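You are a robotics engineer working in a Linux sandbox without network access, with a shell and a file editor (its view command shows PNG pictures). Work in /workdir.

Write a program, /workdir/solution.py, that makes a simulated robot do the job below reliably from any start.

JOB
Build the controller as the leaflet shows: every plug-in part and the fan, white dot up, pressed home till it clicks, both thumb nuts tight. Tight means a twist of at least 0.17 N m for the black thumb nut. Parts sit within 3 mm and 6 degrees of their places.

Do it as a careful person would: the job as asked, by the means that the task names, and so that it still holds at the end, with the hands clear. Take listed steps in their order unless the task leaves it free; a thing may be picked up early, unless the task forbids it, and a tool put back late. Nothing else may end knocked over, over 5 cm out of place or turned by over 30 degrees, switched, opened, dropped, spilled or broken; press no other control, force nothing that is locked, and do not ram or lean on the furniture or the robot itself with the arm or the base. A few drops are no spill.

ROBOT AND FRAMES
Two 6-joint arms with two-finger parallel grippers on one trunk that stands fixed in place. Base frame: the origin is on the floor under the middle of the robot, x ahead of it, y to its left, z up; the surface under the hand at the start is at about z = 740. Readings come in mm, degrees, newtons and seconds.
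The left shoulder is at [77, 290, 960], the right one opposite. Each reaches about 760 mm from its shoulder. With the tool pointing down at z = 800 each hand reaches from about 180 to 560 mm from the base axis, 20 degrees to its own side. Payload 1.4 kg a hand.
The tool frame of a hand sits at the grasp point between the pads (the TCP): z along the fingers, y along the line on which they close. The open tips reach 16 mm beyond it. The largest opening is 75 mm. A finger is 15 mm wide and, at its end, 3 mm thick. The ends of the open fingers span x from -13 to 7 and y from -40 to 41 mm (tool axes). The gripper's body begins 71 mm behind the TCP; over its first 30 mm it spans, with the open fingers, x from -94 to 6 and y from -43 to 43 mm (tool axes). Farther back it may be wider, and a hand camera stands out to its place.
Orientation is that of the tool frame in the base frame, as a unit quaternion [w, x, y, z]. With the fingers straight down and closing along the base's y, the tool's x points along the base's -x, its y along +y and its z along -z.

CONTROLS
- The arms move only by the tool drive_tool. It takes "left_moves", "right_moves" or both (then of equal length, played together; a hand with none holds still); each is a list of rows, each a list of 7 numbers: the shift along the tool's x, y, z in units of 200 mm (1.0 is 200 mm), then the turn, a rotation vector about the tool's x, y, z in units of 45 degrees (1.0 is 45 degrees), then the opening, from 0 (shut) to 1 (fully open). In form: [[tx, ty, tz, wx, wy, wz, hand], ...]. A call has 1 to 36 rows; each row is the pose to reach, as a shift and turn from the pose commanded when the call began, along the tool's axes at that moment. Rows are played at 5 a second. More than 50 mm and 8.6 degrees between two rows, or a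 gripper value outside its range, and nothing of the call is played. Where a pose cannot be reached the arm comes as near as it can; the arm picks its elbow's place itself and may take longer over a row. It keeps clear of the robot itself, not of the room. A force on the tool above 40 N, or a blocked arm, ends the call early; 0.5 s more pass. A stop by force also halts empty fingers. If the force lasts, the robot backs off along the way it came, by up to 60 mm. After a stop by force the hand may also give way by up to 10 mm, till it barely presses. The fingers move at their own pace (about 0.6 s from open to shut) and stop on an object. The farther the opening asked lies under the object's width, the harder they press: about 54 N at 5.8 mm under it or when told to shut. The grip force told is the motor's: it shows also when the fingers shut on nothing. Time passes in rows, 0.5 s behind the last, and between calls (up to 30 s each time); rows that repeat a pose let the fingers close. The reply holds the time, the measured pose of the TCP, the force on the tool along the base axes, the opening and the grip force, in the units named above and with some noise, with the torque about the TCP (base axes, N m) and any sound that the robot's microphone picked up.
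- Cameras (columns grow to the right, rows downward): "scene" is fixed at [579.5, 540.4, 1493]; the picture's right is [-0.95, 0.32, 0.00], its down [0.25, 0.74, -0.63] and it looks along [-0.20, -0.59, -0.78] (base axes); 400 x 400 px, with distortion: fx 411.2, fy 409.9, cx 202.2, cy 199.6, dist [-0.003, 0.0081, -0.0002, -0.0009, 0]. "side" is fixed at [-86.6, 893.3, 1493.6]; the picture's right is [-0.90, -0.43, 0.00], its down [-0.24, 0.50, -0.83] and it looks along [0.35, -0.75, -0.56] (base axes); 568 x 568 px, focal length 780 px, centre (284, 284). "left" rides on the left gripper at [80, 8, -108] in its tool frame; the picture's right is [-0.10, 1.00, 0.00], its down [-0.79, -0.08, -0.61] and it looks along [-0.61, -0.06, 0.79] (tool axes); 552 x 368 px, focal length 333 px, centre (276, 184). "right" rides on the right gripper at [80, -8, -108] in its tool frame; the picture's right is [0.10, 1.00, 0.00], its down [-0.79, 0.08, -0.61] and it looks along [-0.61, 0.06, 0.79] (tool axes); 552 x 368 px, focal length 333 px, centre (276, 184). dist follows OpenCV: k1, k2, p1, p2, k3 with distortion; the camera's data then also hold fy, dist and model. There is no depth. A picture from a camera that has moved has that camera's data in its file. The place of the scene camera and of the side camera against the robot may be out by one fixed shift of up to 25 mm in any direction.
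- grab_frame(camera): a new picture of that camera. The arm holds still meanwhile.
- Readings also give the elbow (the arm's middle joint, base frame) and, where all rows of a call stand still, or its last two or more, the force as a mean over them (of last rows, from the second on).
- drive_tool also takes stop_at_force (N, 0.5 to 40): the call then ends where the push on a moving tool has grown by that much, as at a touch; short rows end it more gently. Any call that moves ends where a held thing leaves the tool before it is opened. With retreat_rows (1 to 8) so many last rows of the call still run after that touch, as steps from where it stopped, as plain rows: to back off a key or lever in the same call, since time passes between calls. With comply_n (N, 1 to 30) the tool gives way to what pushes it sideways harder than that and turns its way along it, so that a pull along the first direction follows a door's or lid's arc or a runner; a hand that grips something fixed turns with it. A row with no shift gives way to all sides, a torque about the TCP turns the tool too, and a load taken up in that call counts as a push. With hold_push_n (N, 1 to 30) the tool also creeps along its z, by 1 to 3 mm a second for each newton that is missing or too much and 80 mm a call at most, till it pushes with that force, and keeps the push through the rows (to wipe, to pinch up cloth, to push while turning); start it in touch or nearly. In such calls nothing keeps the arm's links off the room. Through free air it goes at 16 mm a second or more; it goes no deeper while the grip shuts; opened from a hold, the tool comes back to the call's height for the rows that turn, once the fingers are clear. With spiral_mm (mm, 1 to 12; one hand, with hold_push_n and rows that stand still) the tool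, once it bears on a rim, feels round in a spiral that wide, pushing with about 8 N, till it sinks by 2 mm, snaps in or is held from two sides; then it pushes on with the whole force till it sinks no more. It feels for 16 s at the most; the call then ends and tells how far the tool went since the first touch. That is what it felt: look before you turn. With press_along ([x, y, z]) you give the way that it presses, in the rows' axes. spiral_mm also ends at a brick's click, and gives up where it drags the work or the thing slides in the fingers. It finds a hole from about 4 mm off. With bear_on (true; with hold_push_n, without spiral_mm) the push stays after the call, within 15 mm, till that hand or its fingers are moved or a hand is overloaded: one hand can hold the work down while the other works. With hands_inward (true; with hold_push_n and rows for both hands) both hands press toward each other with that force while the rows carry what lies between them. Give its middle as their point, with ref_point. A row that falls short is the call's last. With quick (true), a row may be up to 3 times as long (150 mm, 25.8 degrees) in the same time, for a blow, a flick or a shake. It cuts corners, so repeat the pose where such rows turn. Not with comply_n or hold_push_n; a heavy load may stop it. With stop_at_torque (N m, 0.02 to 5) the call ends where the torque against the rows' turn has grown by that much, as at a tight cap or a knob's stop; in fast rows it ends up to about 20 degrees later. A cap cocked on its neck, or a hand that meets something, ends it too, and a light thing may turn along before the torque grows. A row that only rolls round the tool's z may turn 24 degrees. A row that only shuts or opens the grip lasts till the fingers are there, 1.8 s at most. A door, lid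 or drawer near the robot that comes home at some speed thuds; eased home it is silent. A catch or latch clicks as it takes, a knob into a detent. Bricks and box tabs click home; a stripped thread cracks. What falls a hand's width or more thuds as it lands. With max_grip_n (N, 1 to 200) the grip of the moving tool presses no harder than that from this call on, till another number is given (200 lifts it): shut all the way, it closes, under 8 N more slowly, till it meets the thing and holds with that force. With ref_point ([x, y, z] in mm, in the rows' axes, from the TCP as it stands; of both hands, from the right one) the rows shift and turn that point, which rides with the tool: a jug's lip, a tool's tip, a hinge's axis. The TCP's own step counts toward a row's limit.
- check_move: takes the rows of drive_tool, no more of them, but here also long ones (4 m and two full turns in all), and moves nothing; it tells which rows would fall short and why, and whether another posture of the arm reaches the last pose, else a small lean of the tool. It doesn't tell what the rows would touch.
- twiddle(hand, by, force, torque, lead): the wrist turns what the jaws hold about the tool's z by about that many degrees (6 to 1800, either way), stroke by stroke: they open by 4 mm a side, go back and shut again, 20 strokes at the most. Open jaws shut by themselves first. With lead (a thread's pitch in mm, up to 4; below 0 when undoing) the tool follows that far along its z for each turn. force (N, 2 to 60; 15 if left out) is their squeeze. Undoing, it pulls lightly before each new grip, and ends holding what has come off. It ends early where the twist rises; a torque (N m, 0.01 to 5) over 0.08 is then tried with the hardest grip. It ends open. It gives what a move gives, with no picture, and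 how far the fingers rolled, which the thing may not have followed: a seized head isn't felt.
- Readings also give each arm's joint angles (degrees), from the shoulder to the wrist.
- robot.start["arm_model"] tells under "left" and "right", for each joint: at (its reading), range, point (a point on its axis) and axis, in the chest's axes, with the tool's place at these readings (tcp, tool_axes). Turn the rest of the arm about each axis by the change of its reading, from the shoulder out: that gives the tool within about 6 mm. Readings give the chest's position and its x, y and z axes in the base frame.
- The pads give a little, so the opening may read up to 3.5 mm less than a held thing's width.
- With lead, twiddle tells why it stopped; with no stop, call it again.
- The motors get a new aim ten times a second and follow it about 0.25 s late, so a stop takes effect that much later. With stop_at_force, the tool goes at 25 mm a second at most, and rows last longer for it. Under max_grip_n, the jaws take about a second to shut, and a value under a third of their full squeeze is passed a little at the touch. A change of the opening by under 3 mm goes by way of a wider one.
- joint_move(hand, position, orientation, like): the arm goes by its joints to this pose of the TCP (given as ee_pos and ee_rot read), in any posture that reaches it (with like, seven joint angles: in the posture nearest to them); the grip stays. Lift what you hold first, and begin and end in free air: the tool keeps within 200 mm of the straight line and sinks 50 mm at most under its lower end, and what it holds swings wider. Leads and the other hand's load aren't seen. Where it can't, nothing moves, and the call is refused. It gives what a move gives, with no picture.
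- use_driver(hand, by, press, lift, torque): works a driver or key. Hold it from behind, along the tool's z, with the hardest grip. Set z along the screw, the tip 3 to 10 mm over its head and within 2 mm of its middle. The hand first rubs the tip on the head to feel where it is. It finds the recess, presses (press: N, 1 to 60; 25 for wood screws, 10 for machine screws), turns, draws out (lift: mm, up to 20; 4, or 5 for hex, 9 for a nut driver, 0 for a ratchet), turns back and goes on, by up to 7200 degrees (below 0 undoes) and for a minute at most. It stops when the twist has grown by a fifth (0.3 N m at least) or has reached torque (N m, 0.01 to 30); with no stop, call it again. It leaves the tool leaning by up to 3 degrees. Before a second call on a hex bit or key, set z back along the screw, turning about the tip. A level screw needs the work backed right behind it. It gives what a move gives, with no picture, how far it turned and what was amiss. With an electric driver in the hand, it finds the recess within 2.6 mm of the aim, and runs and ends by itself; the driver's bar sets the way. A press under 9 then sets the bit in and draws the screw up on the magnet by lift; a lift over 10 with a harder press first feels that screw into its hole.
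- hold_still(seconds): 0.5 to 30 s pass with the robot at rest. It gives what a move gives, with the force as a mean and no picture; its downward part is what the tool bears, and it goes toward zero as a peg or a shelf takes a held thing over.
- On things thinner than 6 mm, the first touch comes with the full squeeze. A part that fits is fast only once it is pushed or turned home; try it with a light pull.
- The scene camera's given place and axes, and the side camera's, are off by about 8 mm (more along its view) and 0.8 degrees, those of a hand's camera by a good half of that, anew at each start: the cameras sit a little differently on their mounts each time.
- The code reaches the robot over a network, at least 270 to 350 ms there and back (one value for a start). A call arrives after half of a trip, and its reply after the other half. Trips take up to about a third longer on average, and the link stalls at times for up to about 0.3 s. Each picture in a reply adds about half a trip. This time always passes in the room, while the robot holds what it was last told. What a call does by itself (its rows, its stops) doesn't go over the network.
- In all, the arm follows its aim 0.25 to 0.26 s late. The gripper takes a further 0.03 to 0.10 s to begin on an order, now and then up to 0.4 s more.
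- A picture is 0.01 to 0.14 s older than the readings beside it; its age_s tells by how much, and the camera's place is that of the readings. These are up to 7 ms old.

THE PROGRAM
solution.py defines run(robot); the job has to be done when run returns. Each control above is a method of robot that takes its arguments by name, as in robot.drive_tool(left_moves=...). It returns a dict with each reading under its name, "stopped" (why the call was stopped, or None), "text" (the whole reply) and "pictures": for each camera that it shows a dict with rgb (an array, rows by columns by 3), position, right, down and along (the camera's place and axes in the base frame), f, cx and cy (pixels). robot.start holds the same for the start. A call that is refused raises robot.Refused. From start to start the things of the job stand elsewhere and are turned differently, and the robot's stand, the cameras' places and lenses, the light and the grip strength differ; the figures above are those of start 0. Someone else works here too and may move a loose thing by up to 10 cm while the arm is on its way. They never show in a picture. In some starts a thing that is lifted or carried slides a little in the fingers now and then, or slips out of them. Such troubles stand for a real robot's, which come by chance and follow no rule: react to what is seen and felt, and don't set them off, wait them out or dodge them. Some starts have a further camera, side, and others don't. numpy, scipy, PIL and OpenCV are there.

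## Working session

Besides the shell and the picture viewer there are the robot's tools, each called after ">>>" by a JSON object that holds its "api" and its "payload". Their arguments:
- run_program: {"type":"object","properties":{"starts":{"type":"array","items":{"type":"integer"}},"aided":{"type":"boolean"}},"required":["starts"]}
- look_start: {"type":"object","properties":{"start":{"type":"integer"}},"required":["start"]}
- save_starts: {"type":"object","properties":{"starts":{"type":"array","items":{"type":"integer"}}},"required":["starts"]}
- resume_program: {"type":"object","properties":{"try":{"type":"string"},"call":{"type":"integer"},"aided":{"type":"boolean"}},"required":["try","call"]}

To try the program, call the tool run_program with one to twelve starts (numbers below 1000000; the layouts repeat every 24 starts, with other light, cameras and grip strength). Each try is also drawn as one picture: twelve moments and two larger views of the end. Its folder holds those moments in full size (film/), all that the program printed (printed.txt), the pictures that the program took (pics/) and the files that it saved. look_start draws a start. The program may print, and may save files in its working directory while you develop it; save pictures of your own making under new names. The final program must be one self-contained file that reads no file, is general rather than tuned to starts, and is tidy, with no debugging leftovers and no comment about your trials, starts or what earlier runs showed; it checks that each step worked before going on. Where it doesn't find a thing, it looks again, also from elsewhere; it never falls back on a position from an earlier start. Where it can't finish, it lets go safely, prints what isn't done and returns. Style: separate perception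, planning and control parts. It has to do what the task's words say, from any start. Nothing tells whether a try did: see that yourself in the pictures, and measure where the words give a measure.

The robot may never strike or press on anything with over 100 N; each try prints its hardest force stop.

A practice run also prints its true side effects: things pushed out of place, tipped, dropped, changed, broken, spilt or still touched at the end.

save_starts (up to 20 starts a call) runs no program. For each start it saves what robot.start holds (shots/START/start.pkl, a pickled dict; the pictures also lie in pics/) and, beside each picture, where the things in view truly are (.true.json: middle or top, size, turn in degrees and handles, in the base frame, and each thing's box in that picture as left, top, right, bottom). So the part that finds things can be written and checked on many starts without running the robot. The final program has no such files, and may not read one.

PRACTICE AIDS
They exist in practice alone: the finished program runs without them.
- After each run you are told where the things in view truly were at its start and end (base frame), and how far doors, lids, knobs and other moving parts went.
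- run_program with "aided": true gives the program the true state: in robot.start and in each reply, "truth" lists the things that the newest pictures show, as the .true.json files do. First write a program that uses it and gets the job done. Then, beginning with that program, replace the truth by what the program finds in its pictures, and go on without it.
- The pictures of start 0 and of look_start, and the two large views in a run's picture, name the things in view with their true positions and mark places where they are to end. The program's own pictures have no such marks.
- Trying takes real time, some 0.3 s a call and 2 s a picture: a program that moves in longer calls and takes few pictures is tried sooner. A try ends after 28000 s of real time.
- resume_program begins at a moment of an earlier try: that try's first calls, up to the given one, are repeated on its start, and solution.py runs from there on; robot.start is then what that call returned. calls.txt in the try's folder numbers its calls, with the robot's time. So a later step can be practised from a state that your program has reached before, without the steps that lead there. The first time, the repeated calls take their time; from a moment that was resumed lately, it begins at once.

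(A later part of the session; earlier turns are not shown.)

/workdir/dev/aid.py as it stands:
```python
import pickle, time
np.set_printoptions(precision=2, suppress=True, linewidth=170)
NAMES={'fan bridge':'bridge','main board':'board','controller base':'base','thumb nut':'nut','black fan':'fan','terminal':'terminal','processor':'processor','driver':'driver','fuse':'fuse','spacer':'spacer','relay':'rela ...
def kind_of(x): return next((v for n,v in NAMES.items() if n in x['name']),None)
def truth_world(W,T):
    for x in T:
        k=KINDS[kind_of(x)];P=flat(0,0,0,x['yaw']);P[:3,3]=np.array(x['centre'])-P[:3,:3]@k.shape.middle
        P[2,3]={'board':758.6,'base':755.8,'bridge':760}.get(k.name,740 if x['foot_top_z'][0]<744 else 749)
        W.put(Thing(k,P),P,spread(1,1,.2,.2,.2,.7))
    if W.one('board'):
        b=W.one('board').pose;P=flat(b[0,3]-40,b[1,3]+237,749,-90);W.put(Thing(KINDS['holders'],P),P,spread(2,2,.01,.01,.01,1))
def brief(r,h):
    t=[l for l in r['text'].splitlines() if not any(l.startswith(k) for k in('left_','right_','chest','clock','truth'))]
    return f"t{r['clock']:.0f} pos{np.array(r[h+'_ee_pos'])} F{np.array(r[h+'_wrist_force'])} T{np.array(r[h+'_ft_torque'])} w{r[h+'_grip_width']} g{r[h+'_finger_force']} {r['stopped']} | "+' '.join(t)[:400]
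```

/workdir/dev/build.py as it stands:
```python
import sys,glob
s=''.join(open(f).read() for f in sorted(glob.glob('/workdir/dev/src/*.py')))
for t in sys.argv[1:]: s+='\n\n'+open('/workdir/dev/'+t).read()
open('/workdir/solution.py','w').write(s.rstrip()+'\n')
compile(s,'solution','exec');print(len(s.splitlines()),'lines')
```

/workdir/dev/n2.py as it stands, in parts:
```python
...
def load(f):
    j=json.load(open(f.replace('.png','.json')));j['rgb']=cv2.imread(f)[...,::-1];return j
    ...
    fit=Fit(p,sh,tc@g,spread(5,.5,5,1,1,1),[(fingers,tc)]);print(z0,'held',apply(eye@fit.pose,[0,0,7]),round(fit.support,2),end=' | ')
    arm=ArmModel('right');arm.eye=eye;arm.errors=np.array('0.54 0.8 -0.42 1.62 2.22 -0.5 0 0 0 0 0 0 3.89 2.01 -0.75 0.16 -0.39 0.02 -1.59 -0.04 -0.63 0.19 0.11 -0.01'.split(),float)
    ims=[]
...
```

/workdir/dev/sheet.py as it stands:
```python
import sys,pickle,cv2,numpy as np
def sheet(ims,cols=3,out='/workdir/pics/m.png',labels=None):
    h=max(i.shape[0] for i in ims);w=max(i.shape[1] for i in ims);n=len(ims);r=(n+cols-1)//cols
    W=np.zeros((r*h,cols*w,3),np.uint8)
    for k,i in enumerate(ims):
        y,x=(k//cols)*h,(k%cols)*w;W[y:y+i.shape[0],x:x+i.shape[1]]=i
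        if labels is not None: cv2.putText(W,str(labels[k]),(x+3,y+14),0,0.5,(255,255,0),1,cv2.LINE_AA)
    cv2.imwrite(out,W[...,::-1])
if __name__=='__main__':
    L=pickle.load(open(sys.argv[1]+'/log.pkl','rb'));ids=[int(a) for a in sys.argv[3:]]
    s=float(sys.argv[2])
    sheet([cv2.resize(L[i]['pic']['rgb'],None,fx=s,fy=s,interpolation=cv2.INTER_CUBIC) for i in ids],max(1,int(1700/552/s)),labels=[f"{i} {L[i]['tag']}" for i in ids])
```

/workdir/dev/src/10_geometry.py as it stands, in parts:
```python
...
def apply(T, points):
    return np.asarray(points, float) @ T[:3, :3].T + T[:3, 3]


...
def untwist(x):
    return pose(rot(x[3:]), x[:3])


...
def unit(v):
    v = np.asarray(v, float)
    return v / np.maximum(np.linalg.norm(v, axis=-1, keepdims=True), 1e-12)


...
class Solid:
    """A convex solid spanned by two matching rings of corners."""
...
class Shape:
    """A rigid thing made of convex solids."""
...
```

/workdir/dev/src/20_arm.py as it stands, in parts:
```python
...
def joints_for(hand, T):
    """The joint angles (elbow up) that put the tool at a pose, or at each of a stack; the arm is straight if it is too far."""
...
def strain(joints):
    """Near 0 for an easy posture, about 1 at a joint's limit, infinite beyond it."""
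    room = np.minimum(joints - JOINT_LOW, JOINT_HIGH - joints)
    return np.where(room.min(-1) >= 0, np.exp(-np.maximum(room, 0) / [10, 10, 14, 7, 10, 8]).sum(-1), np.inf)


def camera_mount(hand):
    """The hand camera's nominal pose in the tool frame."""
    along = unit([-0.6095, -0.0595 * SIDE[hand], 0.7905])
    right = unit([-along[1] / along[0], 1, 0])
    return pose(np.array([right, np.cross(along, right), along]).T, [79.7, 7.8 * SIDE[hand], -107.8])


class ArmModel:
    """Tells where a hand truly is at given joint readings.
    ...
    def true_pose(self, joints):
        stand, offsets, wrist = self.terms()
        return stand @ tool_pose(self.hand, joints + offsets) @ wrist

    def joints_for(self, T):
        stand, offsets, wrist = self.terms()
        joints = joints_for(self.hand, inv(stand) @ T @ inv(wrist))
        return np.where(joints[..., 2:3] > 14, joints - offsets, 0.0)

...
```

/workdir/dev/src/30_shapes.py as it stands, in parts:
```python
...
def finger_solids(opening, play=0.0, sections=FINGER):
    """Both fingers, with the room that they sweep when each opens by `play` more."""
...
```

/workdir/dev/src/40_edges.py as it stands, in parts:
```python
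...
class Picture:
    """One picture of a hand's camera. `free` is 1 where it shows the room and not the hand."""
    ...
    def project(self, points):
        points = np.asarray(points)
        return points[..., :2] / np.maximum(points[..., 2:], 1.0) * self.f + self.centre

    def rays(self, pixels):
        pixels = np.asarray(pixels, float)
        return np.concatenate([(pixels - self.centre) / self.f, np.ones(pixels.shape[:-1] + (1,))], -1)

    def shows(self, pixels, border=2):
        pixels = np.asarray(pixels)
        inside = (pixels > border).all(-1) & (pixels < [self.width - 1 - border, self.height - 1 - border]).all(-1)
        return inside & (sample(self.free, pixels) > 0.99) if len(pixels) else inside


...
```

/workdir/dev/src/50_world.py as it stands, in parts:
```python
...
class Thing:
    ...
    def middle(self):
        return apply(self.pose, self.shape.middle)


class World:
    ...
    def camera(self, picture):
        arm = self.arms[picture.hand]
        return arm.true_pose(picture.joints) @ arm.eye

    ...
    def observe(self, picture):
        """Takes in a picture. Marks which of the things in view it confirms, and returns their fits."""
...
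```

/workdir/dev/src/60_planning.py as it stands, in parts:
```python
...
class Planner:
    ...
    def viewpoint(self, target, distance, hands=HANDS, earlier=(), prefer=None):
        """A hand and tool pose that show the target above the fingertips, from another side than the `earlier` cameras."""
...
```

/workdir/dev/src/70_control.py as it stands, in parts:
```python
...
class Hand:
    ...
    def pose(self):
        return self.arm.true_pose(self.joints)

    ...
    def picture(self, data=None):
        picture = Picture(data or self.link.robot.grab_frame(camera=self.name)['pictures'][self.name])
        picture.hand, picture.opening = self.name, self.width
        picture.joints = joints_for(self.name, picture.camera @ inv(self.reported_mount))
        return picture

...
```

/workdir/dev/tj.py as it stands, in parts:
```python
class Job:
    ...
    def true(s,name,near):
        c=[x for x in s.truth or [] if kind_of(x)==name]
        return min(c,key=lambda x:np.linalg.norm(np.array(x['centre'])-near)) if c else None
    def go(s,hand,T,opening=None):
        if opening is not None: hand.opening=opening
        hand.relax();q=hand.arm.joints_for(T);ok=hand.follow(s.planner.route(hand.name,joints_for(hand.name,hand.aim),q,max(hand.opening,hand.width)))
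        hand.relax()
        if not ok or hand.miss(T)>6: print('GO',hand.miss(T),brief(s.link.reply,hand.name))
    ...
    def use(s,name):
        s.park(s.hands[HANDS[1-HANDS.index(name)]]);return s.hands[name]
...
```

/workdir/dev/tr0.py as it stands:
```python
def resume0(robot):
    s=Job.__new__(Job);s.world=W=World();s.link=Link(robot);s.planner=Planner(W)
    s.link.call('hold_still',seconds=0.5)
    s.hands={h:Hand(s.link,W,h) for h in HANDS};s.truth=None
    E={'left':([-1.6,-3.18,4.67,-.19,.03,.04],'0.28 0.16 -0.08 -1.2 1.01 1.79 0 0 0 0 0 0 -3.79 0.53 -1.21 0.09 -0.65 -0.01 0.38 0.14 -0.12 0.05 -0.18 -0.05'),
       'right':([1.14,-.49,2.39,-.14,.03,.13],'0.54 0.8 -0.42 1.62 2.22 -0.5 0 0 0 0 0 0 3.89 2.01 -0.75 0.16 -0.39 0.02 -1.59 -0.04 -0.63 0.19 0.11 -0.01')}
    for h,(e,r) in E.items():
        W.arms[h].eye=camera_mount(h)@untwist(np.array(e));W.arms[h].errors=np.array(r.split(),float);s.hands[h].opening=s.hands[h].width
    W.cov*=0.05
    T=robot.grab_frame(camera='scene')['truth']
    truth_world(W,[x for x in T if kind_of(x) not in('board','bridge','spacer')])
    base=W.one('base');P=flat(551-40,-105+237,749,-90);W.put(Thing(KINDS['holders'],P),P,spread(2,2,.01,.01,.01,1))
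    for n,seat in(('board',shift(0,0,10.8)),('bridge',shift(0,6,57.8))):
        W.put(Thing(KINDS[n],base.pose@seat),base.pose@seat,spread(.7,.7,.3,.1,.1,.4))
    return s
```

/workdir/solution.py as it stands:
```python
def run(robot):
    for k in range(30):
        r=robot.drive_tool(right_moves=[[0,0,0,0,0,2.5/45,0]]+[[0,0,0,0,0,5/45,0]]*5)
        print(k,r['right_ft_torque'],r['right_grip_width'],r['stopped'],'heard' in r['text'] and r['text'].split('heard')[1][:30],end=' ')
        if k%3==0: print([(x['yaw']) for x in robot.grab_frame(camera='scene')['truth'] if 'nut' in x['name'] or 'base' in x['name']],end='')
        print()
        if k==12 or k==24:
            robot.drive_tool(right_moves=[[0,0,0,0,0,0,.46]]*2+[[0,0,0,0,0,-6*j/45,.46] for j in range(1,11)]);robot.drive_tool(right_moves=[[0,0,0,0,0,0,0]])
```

View /workdir/pics/m.png

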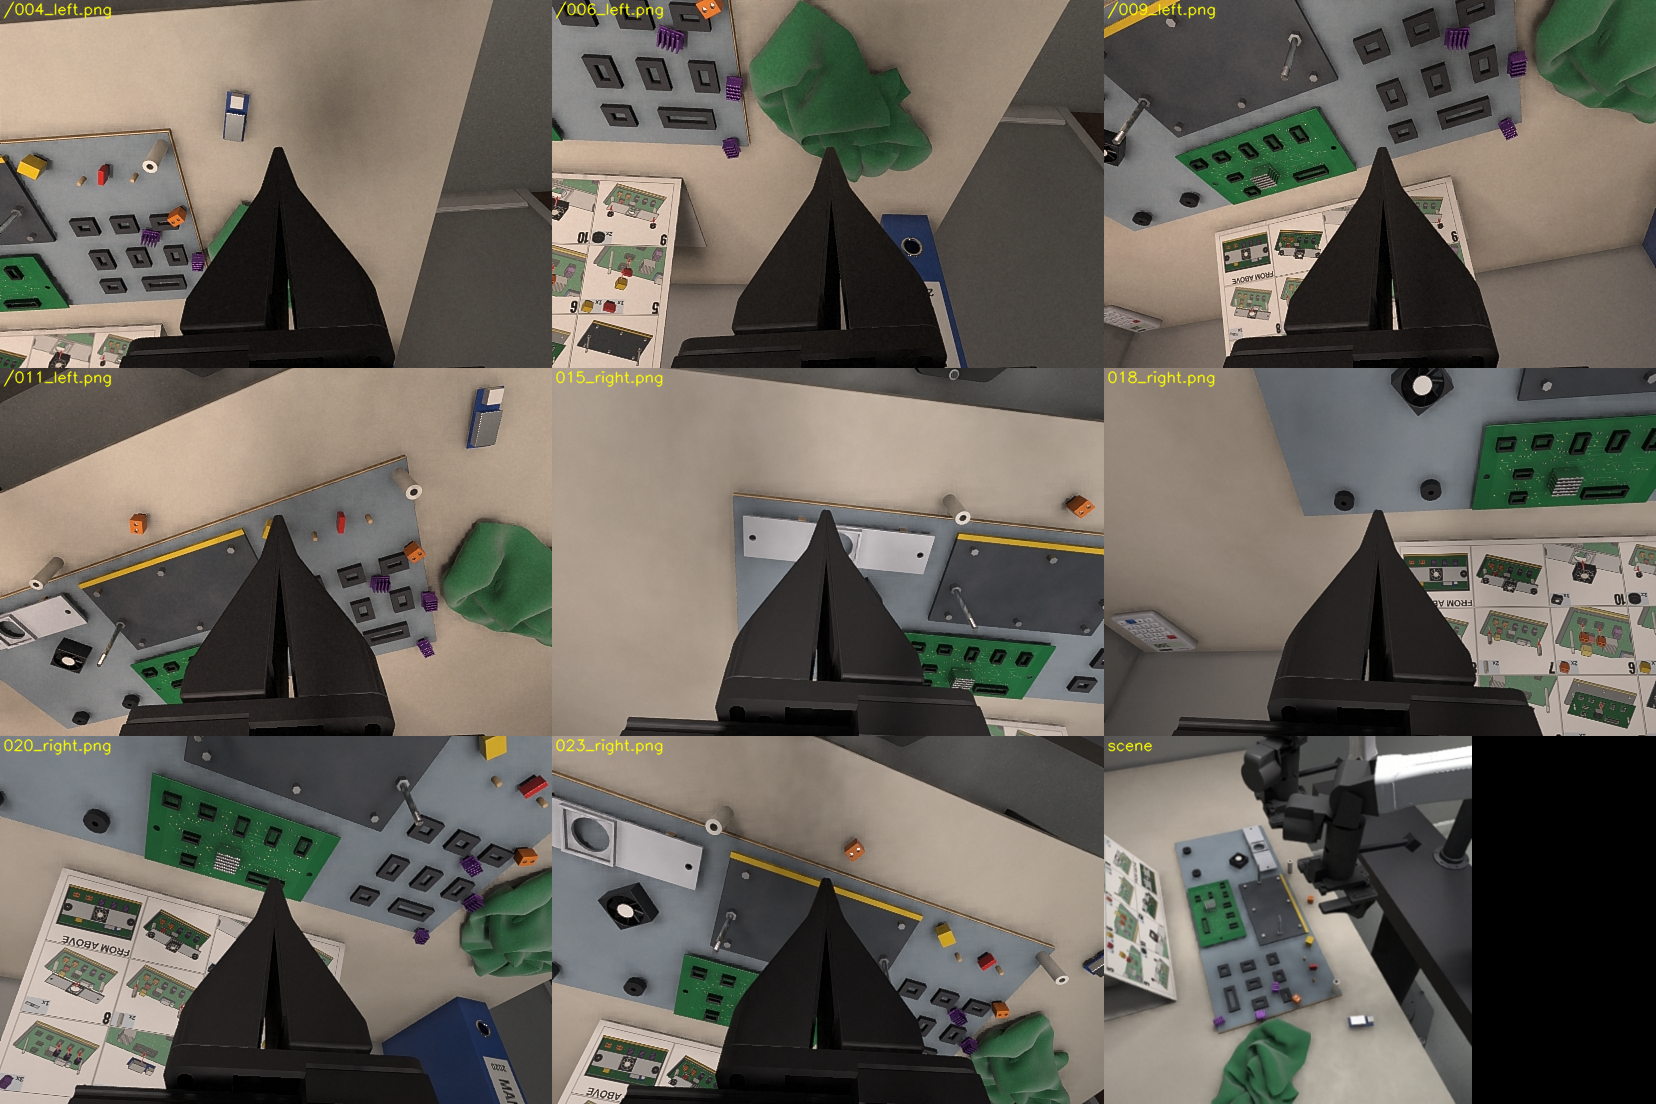

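```bash
cd /workdir; cat > dev/l1.py <<'EOF'
from lib import *
import json
E={'left':([-1.6,-3.18,4.67,-.19,.03,.04],'0.28 0.16 -0.08 -1.2 1.01 1.79 0 0 0 0 0 0 -3.79 0.53 -1.21 0.09 -0.65 -0.01 0.38 0.14 -0.12 0.05 -0.18 -0.05'),
   'right':([1.14,-.49,2.39,-.14,.03,.13],'0.54 0.8 -0.42 1.62 2.22 -0.5 0 0 0 0 0 0 3.89 2.01 -0.75 0.16 -0.39 0.02 -1.59 -0.04 -0.63 0.19 0.11 -0.01')}
def pic(n,h):
    f=f'runs/011_start0/pics/{n}_{h}.png';j=json.load(open(f.replace('.png','.json')));j['rgb']=cv2.imread(f)[...,::-1];p=Picture(j)
    a=ArmModel(h);a.errors=np.array(E[h][1].split(),float);p.camera=a.true_pose(joints_for(h,p.camera@inv(camera_mount(h))))@camera_mount(h)@untwist(np.array(E[h][0]));return p
P={'6':pic('006','left'),'9':pic('009','left'),'20':pic('020','right'),'18':pic('018','right')}
def on(p,u,z=740):
    r=p.camera[:3,:3]@p.rays(u);return p.camera[:3,3]+r*(z-p.camera[2,3])/r[2]
for k,u in(('6',(130,178)),('9',(345,177)),('9',(111,233)),('20',(65,132)),('20',(345,209)),('6',(154,246))): print(k,on(P[k],u))
def plane(p,a,b):
    n=unit(np.cross(p.camera[:3,:3]@p.rays(a),p.camera[:3,:3]@p.rays(b)));return n
for n1,n2 in((plane(P['6'],(130,178),(114,367)),plane(P['9'],(345,177),(394,338))),(plane(P['20'],(65,132),(0,290)),plane(P['9'],(111,233),(120,340))),(plane(P['6'],(130,178),(114,367)),plane(P['20'],(65,132),(0,290)))):
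    d=unit(np.cross(n1,n2));print(d,np.degrees(np.arcsin(d[2])))
EOF
python3 dev/l1.py; python3 - <<'EOF'
import json,glob,numpy as np
for s in range(24):
    T={}
    for f in glob.glob(f'/workdir/shots/{s}/pics/*.true.json'):
        for x in json.load(open(f)) if isinstance(json.load(open(f)),list) else json.load(open(f)).get('things',[]):
            T[(x['name'],tuple(x['centre']))]=x
    b=[x for x in T.values() if 'board' in x['name']][0]['centre']
    print(s,max((round(x['centre'][0]-b[0]+140),x['name'][-6:],round(b[1]+32-x['centre'][1])) for x in T.values()),end='; ')
EOF
```

```text
6 [691.92 109.75 740.  ]
9 [696.33 109.39 740.  ]
9 [ 688.7  -318.94  740.  ]
20 [ 683.17 -307.61  740.  ]
20 [698.27 119.09 740.  ]
6 [884.51 104.85 740.  ]
[0.39 0.06 0.92] 66.92941960616103
[-0.55  0.08 -0.83] -56.48868996670088
[ 0.9  -0.33 -0.3 ] -17.289218395753064
0 (196, 'module', -268); 1 (217, ' relay', -247); 2 (213, 'module', -233); 3 (198, 'd fuse', -271); 4 (197, 'spacer', -134); 5 (140, ' board', 32); 6 (249, 'module', -262); 7 (192, ' relay', -133); 8 (255, 'mb nut', 281); 9 (287, ' relay', -253); 10 (246, 'rminal', -268); 11 (270, 'module', -261); 12 (220, 'd fuse', -270); 13 (199, 'module', -283); 14 (244, ' relay', -268); 15 (253, 'module', -303); 16 (281, 'module', -260); 17 (159, 'module', -223); 18 (267, 'module', -272); 19 (209, 'module', -268); 20 (202, 'module', -257); 21 (259, 'module', -243); 22 (217, 'spacer', -223); 23 (193, 'spacer', -262); 
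```

```bash
cd /workdir; cat > dev/cov.py <<'EOF'
from lib import *
import json
pts=[]
for s in range(24):
    T={}
    for f in glob.glob(f'/workdir/shots/{s}/pics/*.true.json'):
        J=json.load(open(f))
        for x in J if isinstance(J,list) else J['things']: T[(x['name'],tuple(x['centre']))]=x
    pts+=[x['centre'] for x in T.values()]
pts=np.array(pts,float)
grid=np.array([(x,y,752.) for x in range(190,740,20) for y in range(-500,501,20)])
def cover(poses,P):
    n=np.zeros(len(P),int)
    for h in HANDS:
        for x,y,z,pitch,yaw in poses:
            T=pose(rz(yaw*SIDE[h])@ry(pitch)@DOWN,[x,y*SIDE[h],z]);q=joints_for(h,T)
            if h=='left' and P is pts: print(q.round(),strain(q).round(2))
            C=T@camera_mount(h);p=Picture(dict(rgb=np.zeros((368,552,3)),f=333,cx=276,cy=184,right=C[:3,0],down=C[:3,1],along=C[:3,2],position=C[:3,3]))
            p.cover(Shape(finger_solids(0)),inv(camera_mount(h)),14);p.free[310:]=0
            c=apply(inv(C),P);n+=p.shows(p.project(c),25)&(np.linalg.norm(c,axis=1)<520)&(c[:,2]>0)
    return n
for poses in([(260,330,960,5,0),(420,300,980,-12,10),(400,110,980,-12,-15),(260,110,960,5,-15)],
             [(260,420,960,0,20),(450,400,980,-22,10),(460,230,980,-28,0),(400,90,980,-12,-15),(260,200,960,0,-10),(250,40,960,5,-20)]):
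    n=cover(poses,pts);print(np.bincount(n),pts[n<2][:,:2].tolist()[:30])
    g=cover(poses,grid).reshape(28,51)
    for r in g[::2]: print(''.join(str(min(v,9)) if v else '.' for v in r))
EOF
python3 dev/cov.py
```

```text
[ -7.  -1. 111.  75.  91.  -7.] 0.3
[-0. 18. 83. 67. 92. 10.] 0.11
[29. 25. 73. 70. 93. 14.] 0.18
[39. 14. 95. 76. 88. 24.] 0.33
[ 19  71 103 157  30   3   1] [[377.0, -309.0], [583.0, -364.0], [448.0, -271.0], [327.0, -359.0], [381.0, 18.0], [224.0, -349.0], [409.0, -416.0], [410.0, -324.0], [377.0, -359.0], [610.0, 2.0], [362.0, 21.0], [453.0, -264.0], [451.0, -404.0], [271.0, -404.0], [361.0, -23.0], [265.0, 291.0], [429.0, 250.0], [263.0, 202.0], [203.0, 287.0], [402.0, -344.0], [377.0, -309.0], [486.0, -423.0], [377.0, -309.0], [433.0, -378.0], [446.0, -283.0], [445.0, -224.0], [390.0, 321.0], [427.0, -259.0], [460.0, 313.0], [710.0, 239.0]]
...................1111112111111...................
.........111111111223222222222322111111111.........
111111111111111233333322222223333332111111111111111
111111111222223333333332222233333333322222111111111
11111111.112233333332222222222233333332211.11111111
1111111..1111233334433331.1333344333321111..1111111
111111...111112344433233323332334443211111...111111
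222221111222223335533332222233335533322222111122222
222111111222333444444322222223444444333222111111222
222111111333333344333332222233333443333333111111222
11111111.1122233333333221.1223333333322211.11111111
1111111.11112222222233211.11233222222221111.1111111
111111...1112222222221.......1222222222111...111111
....1........12222111.........11122221........1....
[-29.   1. 108.  71.  90.  -9.] 0.18
[-15.  18.  84.  56.  88.  -4.] 0.04
[11. 13. 91. 48. 95. 10.] 0.02
[31. 28. 69. 72. 93. 16.] 0.22
[ 24.  -1. 110.  71.  90.  14.] 0.18
[49. 24. 82. 79. 88. 29.] 0.52
[  5  19 103 176  79   2] [[583.0, -364.0], [227.0, 140.0], [224.0, -349.0], [409.0, -416.0], [451.0, -404.0], [271.0, -404.0], [265.0, 291.0], [224.0, 146.0], [203.0, 287.0], [486.0, -423.0], [708.0, 47.0], [532.0, -369.0], [494.0, -408.0], [333.0, 433.0], [249.0, 405.0], [216.0, 244.0], [240.0, -213.0], [214.0, 91.0], [249.0, -262.0], [209.0, -68.0], [215.0, -210.0], [265.0, -266.0], [457.0, -442.0], [452.0, -439.0]]
...............1111111111.1111111111...............
1...........111111122234444432221111111...........1
111111111.1122222233334444444333322222211.111111111
111112222233334333334444323444433333433332222211111
11..2222223334442244443322233444422444333222222..11
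....1222222334442323444322234443232444332222221....
....1222222224532222334544454332222354222222221....
...111222222233332333343343343333233332222222111...
...111122222224443333332222233333344422222221111...
111112233344434333333322222223333333434443332211111
111111112134333334344443222344443433333431211111111
222222222333333333333332222233333333333333222222222
222222222233333333322212222212223333333332222222222
1111112222222223222222111.1112222223222222222111111
```

```bash
cd /workdir; cat > dev/cov2.py <<'EOF'
from lib import *
rng=np.random.default_rng(0)
grid=np.array([(x,y,752.) for x in range(195,740,25) for y in range(-475,476,25)])
h='left';C=camera_mount(h);p=Picture(dict(rgb=np.zeros((368,552,3)),f=333,cx=276,cy=184,right=C[:3,0],down=C[:3,1],along=C[:3,2],position=C[:3,3]))
p.cover(Shape(finger_solids(0)),inv(C),14);p.free[310:]=0
def sees(v):
    x,y,z,pitch,yaw=v;T=pose(rz(yaw)@ry(pitch)@DOWN,[x,y,z]);q=joints_for(h,T)
    if not strain(q)<.45 or x>470 or z<950 or z>1000 or y<60: return None
    c=apply(inv(T@C),grid);m=(p.shows(p.project(c),25)&(np.linalg.norm(c,axis=1)<480)&(c[:,2]>0)).reshape(22,39).astype(int)
    return m+m[:,::-1]
def score(S): n=sum(S);return (np.array([-8,0,2,2.4,2.5]+[2.5]*20)[n]).mean()
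best=None
for trial in range(4):
    V=[np.array(v) for v in[(260,420,960,0,20),(450,400,980,-22,10),(460,230,980,-25,0),(400,90,980,-12,-15),(260,200,960,0,-10),(280,100,960,5,-20)]];S=[sees(v) for v in V];s=score(S)
    for it in range(9000):
        k=rng.integers(6);v=V[k]+np.round(rng.normal(size=5)*rng.choice([.6,2,5]))*[10,10,10,5,5];m=sees(v)
        if m is None: continue
        s2=score(S[:k]+[m]+S[k+1:])
        if s2>s-.004*rng.random()*(it<6000): V[k],S[k],s=v,m,s2
    print(round(s,3),np.bincount(sum(S).ravel()),[v.astype(int).tolist() for v in V])
    if best is None or s>best[0]: best=s,sum(S)
for r in best[1][::2]: print(''.join(str(min(v,9)) if v else '.' for v in r))
EOF
python3 dev/cov2.py
```

```text
1.78 [  0 156 405 254  43] [[220, 270, 960, 5, 5], [450, 340, 960, -12, -20], [460, 150, 950, -30, 10], [420, 250, 950, -2, 5], [310, 250, 950, 5, 10], [200, 150, 970, 5, 0]]
1.852 [  1 112 481 248  16] [[290, 250, 950, 0, 55], [450, 340, 950, -2, 70], [470, 200, 960, -10, 25], [470, 140, 950, -12, -20], [240, 250, 950, 10, 5], [240, 90, 950, 10, 5]]
1.975 [  0  94 370 308  86] [[410, 280, 980, 25, 95], [450, 350, 970, 28, 105], [470, 250, 950, -15, -15], [440, 70, 950, -12, -30], [260, 290, 950, 0, -15], [240, 230, 960, 10, 5]]
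1.816 [  2 124 463 242  27] [[300, 200, 990, 0, 45], [470, 320, 960, -27, 0], [460, 240, 950, -10, 30], [450, 160, 950, -7, 20], [220, 230, 970, 5, 5], [270, 80, 950, 15, 20]]
223332222222222221121122222222222233322
233333334444322222222222223444433333332
222444444432322222444222223234444444222
223334443232322223343322223232344433322
222233322232223333323333322232223332222
122221222222211233323332112222222122221
111123322223322233444332223322223321111
112333433323333334444433333323334333211
223333333233433222323222334332333333322
133333333232212222222222212232333333331
122233333111111121121121111111333332221
```

```bash
cd /workdir/dev; cat > t10.py <<'EOF'
SURVEY=((220,230,970,5,5),(300,200,990,0,45),(470,320,960,-27,0),(460,240,950,-10,30),(450,160,950,-7,20),(270,80,950,15,20))
def run(robot):
    import sys;sys.stdout=open('log.txt','w')
    s=Job(robot);W=s.world;T=robot.start['truth'];truth_world(W,T);recs=[]
    lf=Shape([Solid(*[[(x,y,z) for y,z in((150,-9),(290,255),(370,-9))] for x in(15,455)],WHITE)]);W.fixtures.append((lf,W.one('holders').pose))
    def shot(hand,tag):
        r=robot.grab_frame(camera=hand.name);d=r['pictures'][hand.name];p=hand.picture(d);fits=W.observe(p)
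        recs.append(dict(hand=hand.name,data=d,opening=hand.width,camera=p.camera,tag=tag,truth=r.get('truth')))
        print(tag,hand.name,' '.join(f'{t.kind.name[:4]}:{f.support:.2f}' for t,f in fits.items()),flush=True)
    try:
        for h in HANDS:
            hand=s.use(h)
            for x,y,z,pitch,yaw in SURVEY:
                s.go(hand,pose(rz(yaw*SIDE[h])@ry(pitch)@DOWN,[x,y*SIDE[h],z]),0);shot(hand,'survey')
        last='right'
        for th in sorted([t for t in W.things if t.kind.colour is not None],key=lambda t:t.pose[1,3]):
            cams=[]
            for k in range(2):
                h,tool=s.planner.viewpoint(th.middle,190,earlier=cams,prefer=last)
                if h is None: print('no view',th.kind.name,th.middle);continue
                last=h;hand=s.use(h);s.go(hand,tool,0);shot(hand,(th.kind.name,th.middle.round().tolist()));cams.append(recs[-1]['camera'])
    finally:
        pickle.dump(dict(start={k:v for k,v in robot.start.items()},recs=recs,world=[(t.kind.name,t.pose) for t in W.things],arms={h:(a.errors,a.eye) for h,a in W.arms.items()}),open('data.pkl','wb'))
EOF
python3 build.py aid.py tj.py t10.py
```

```text
1292 lines
```

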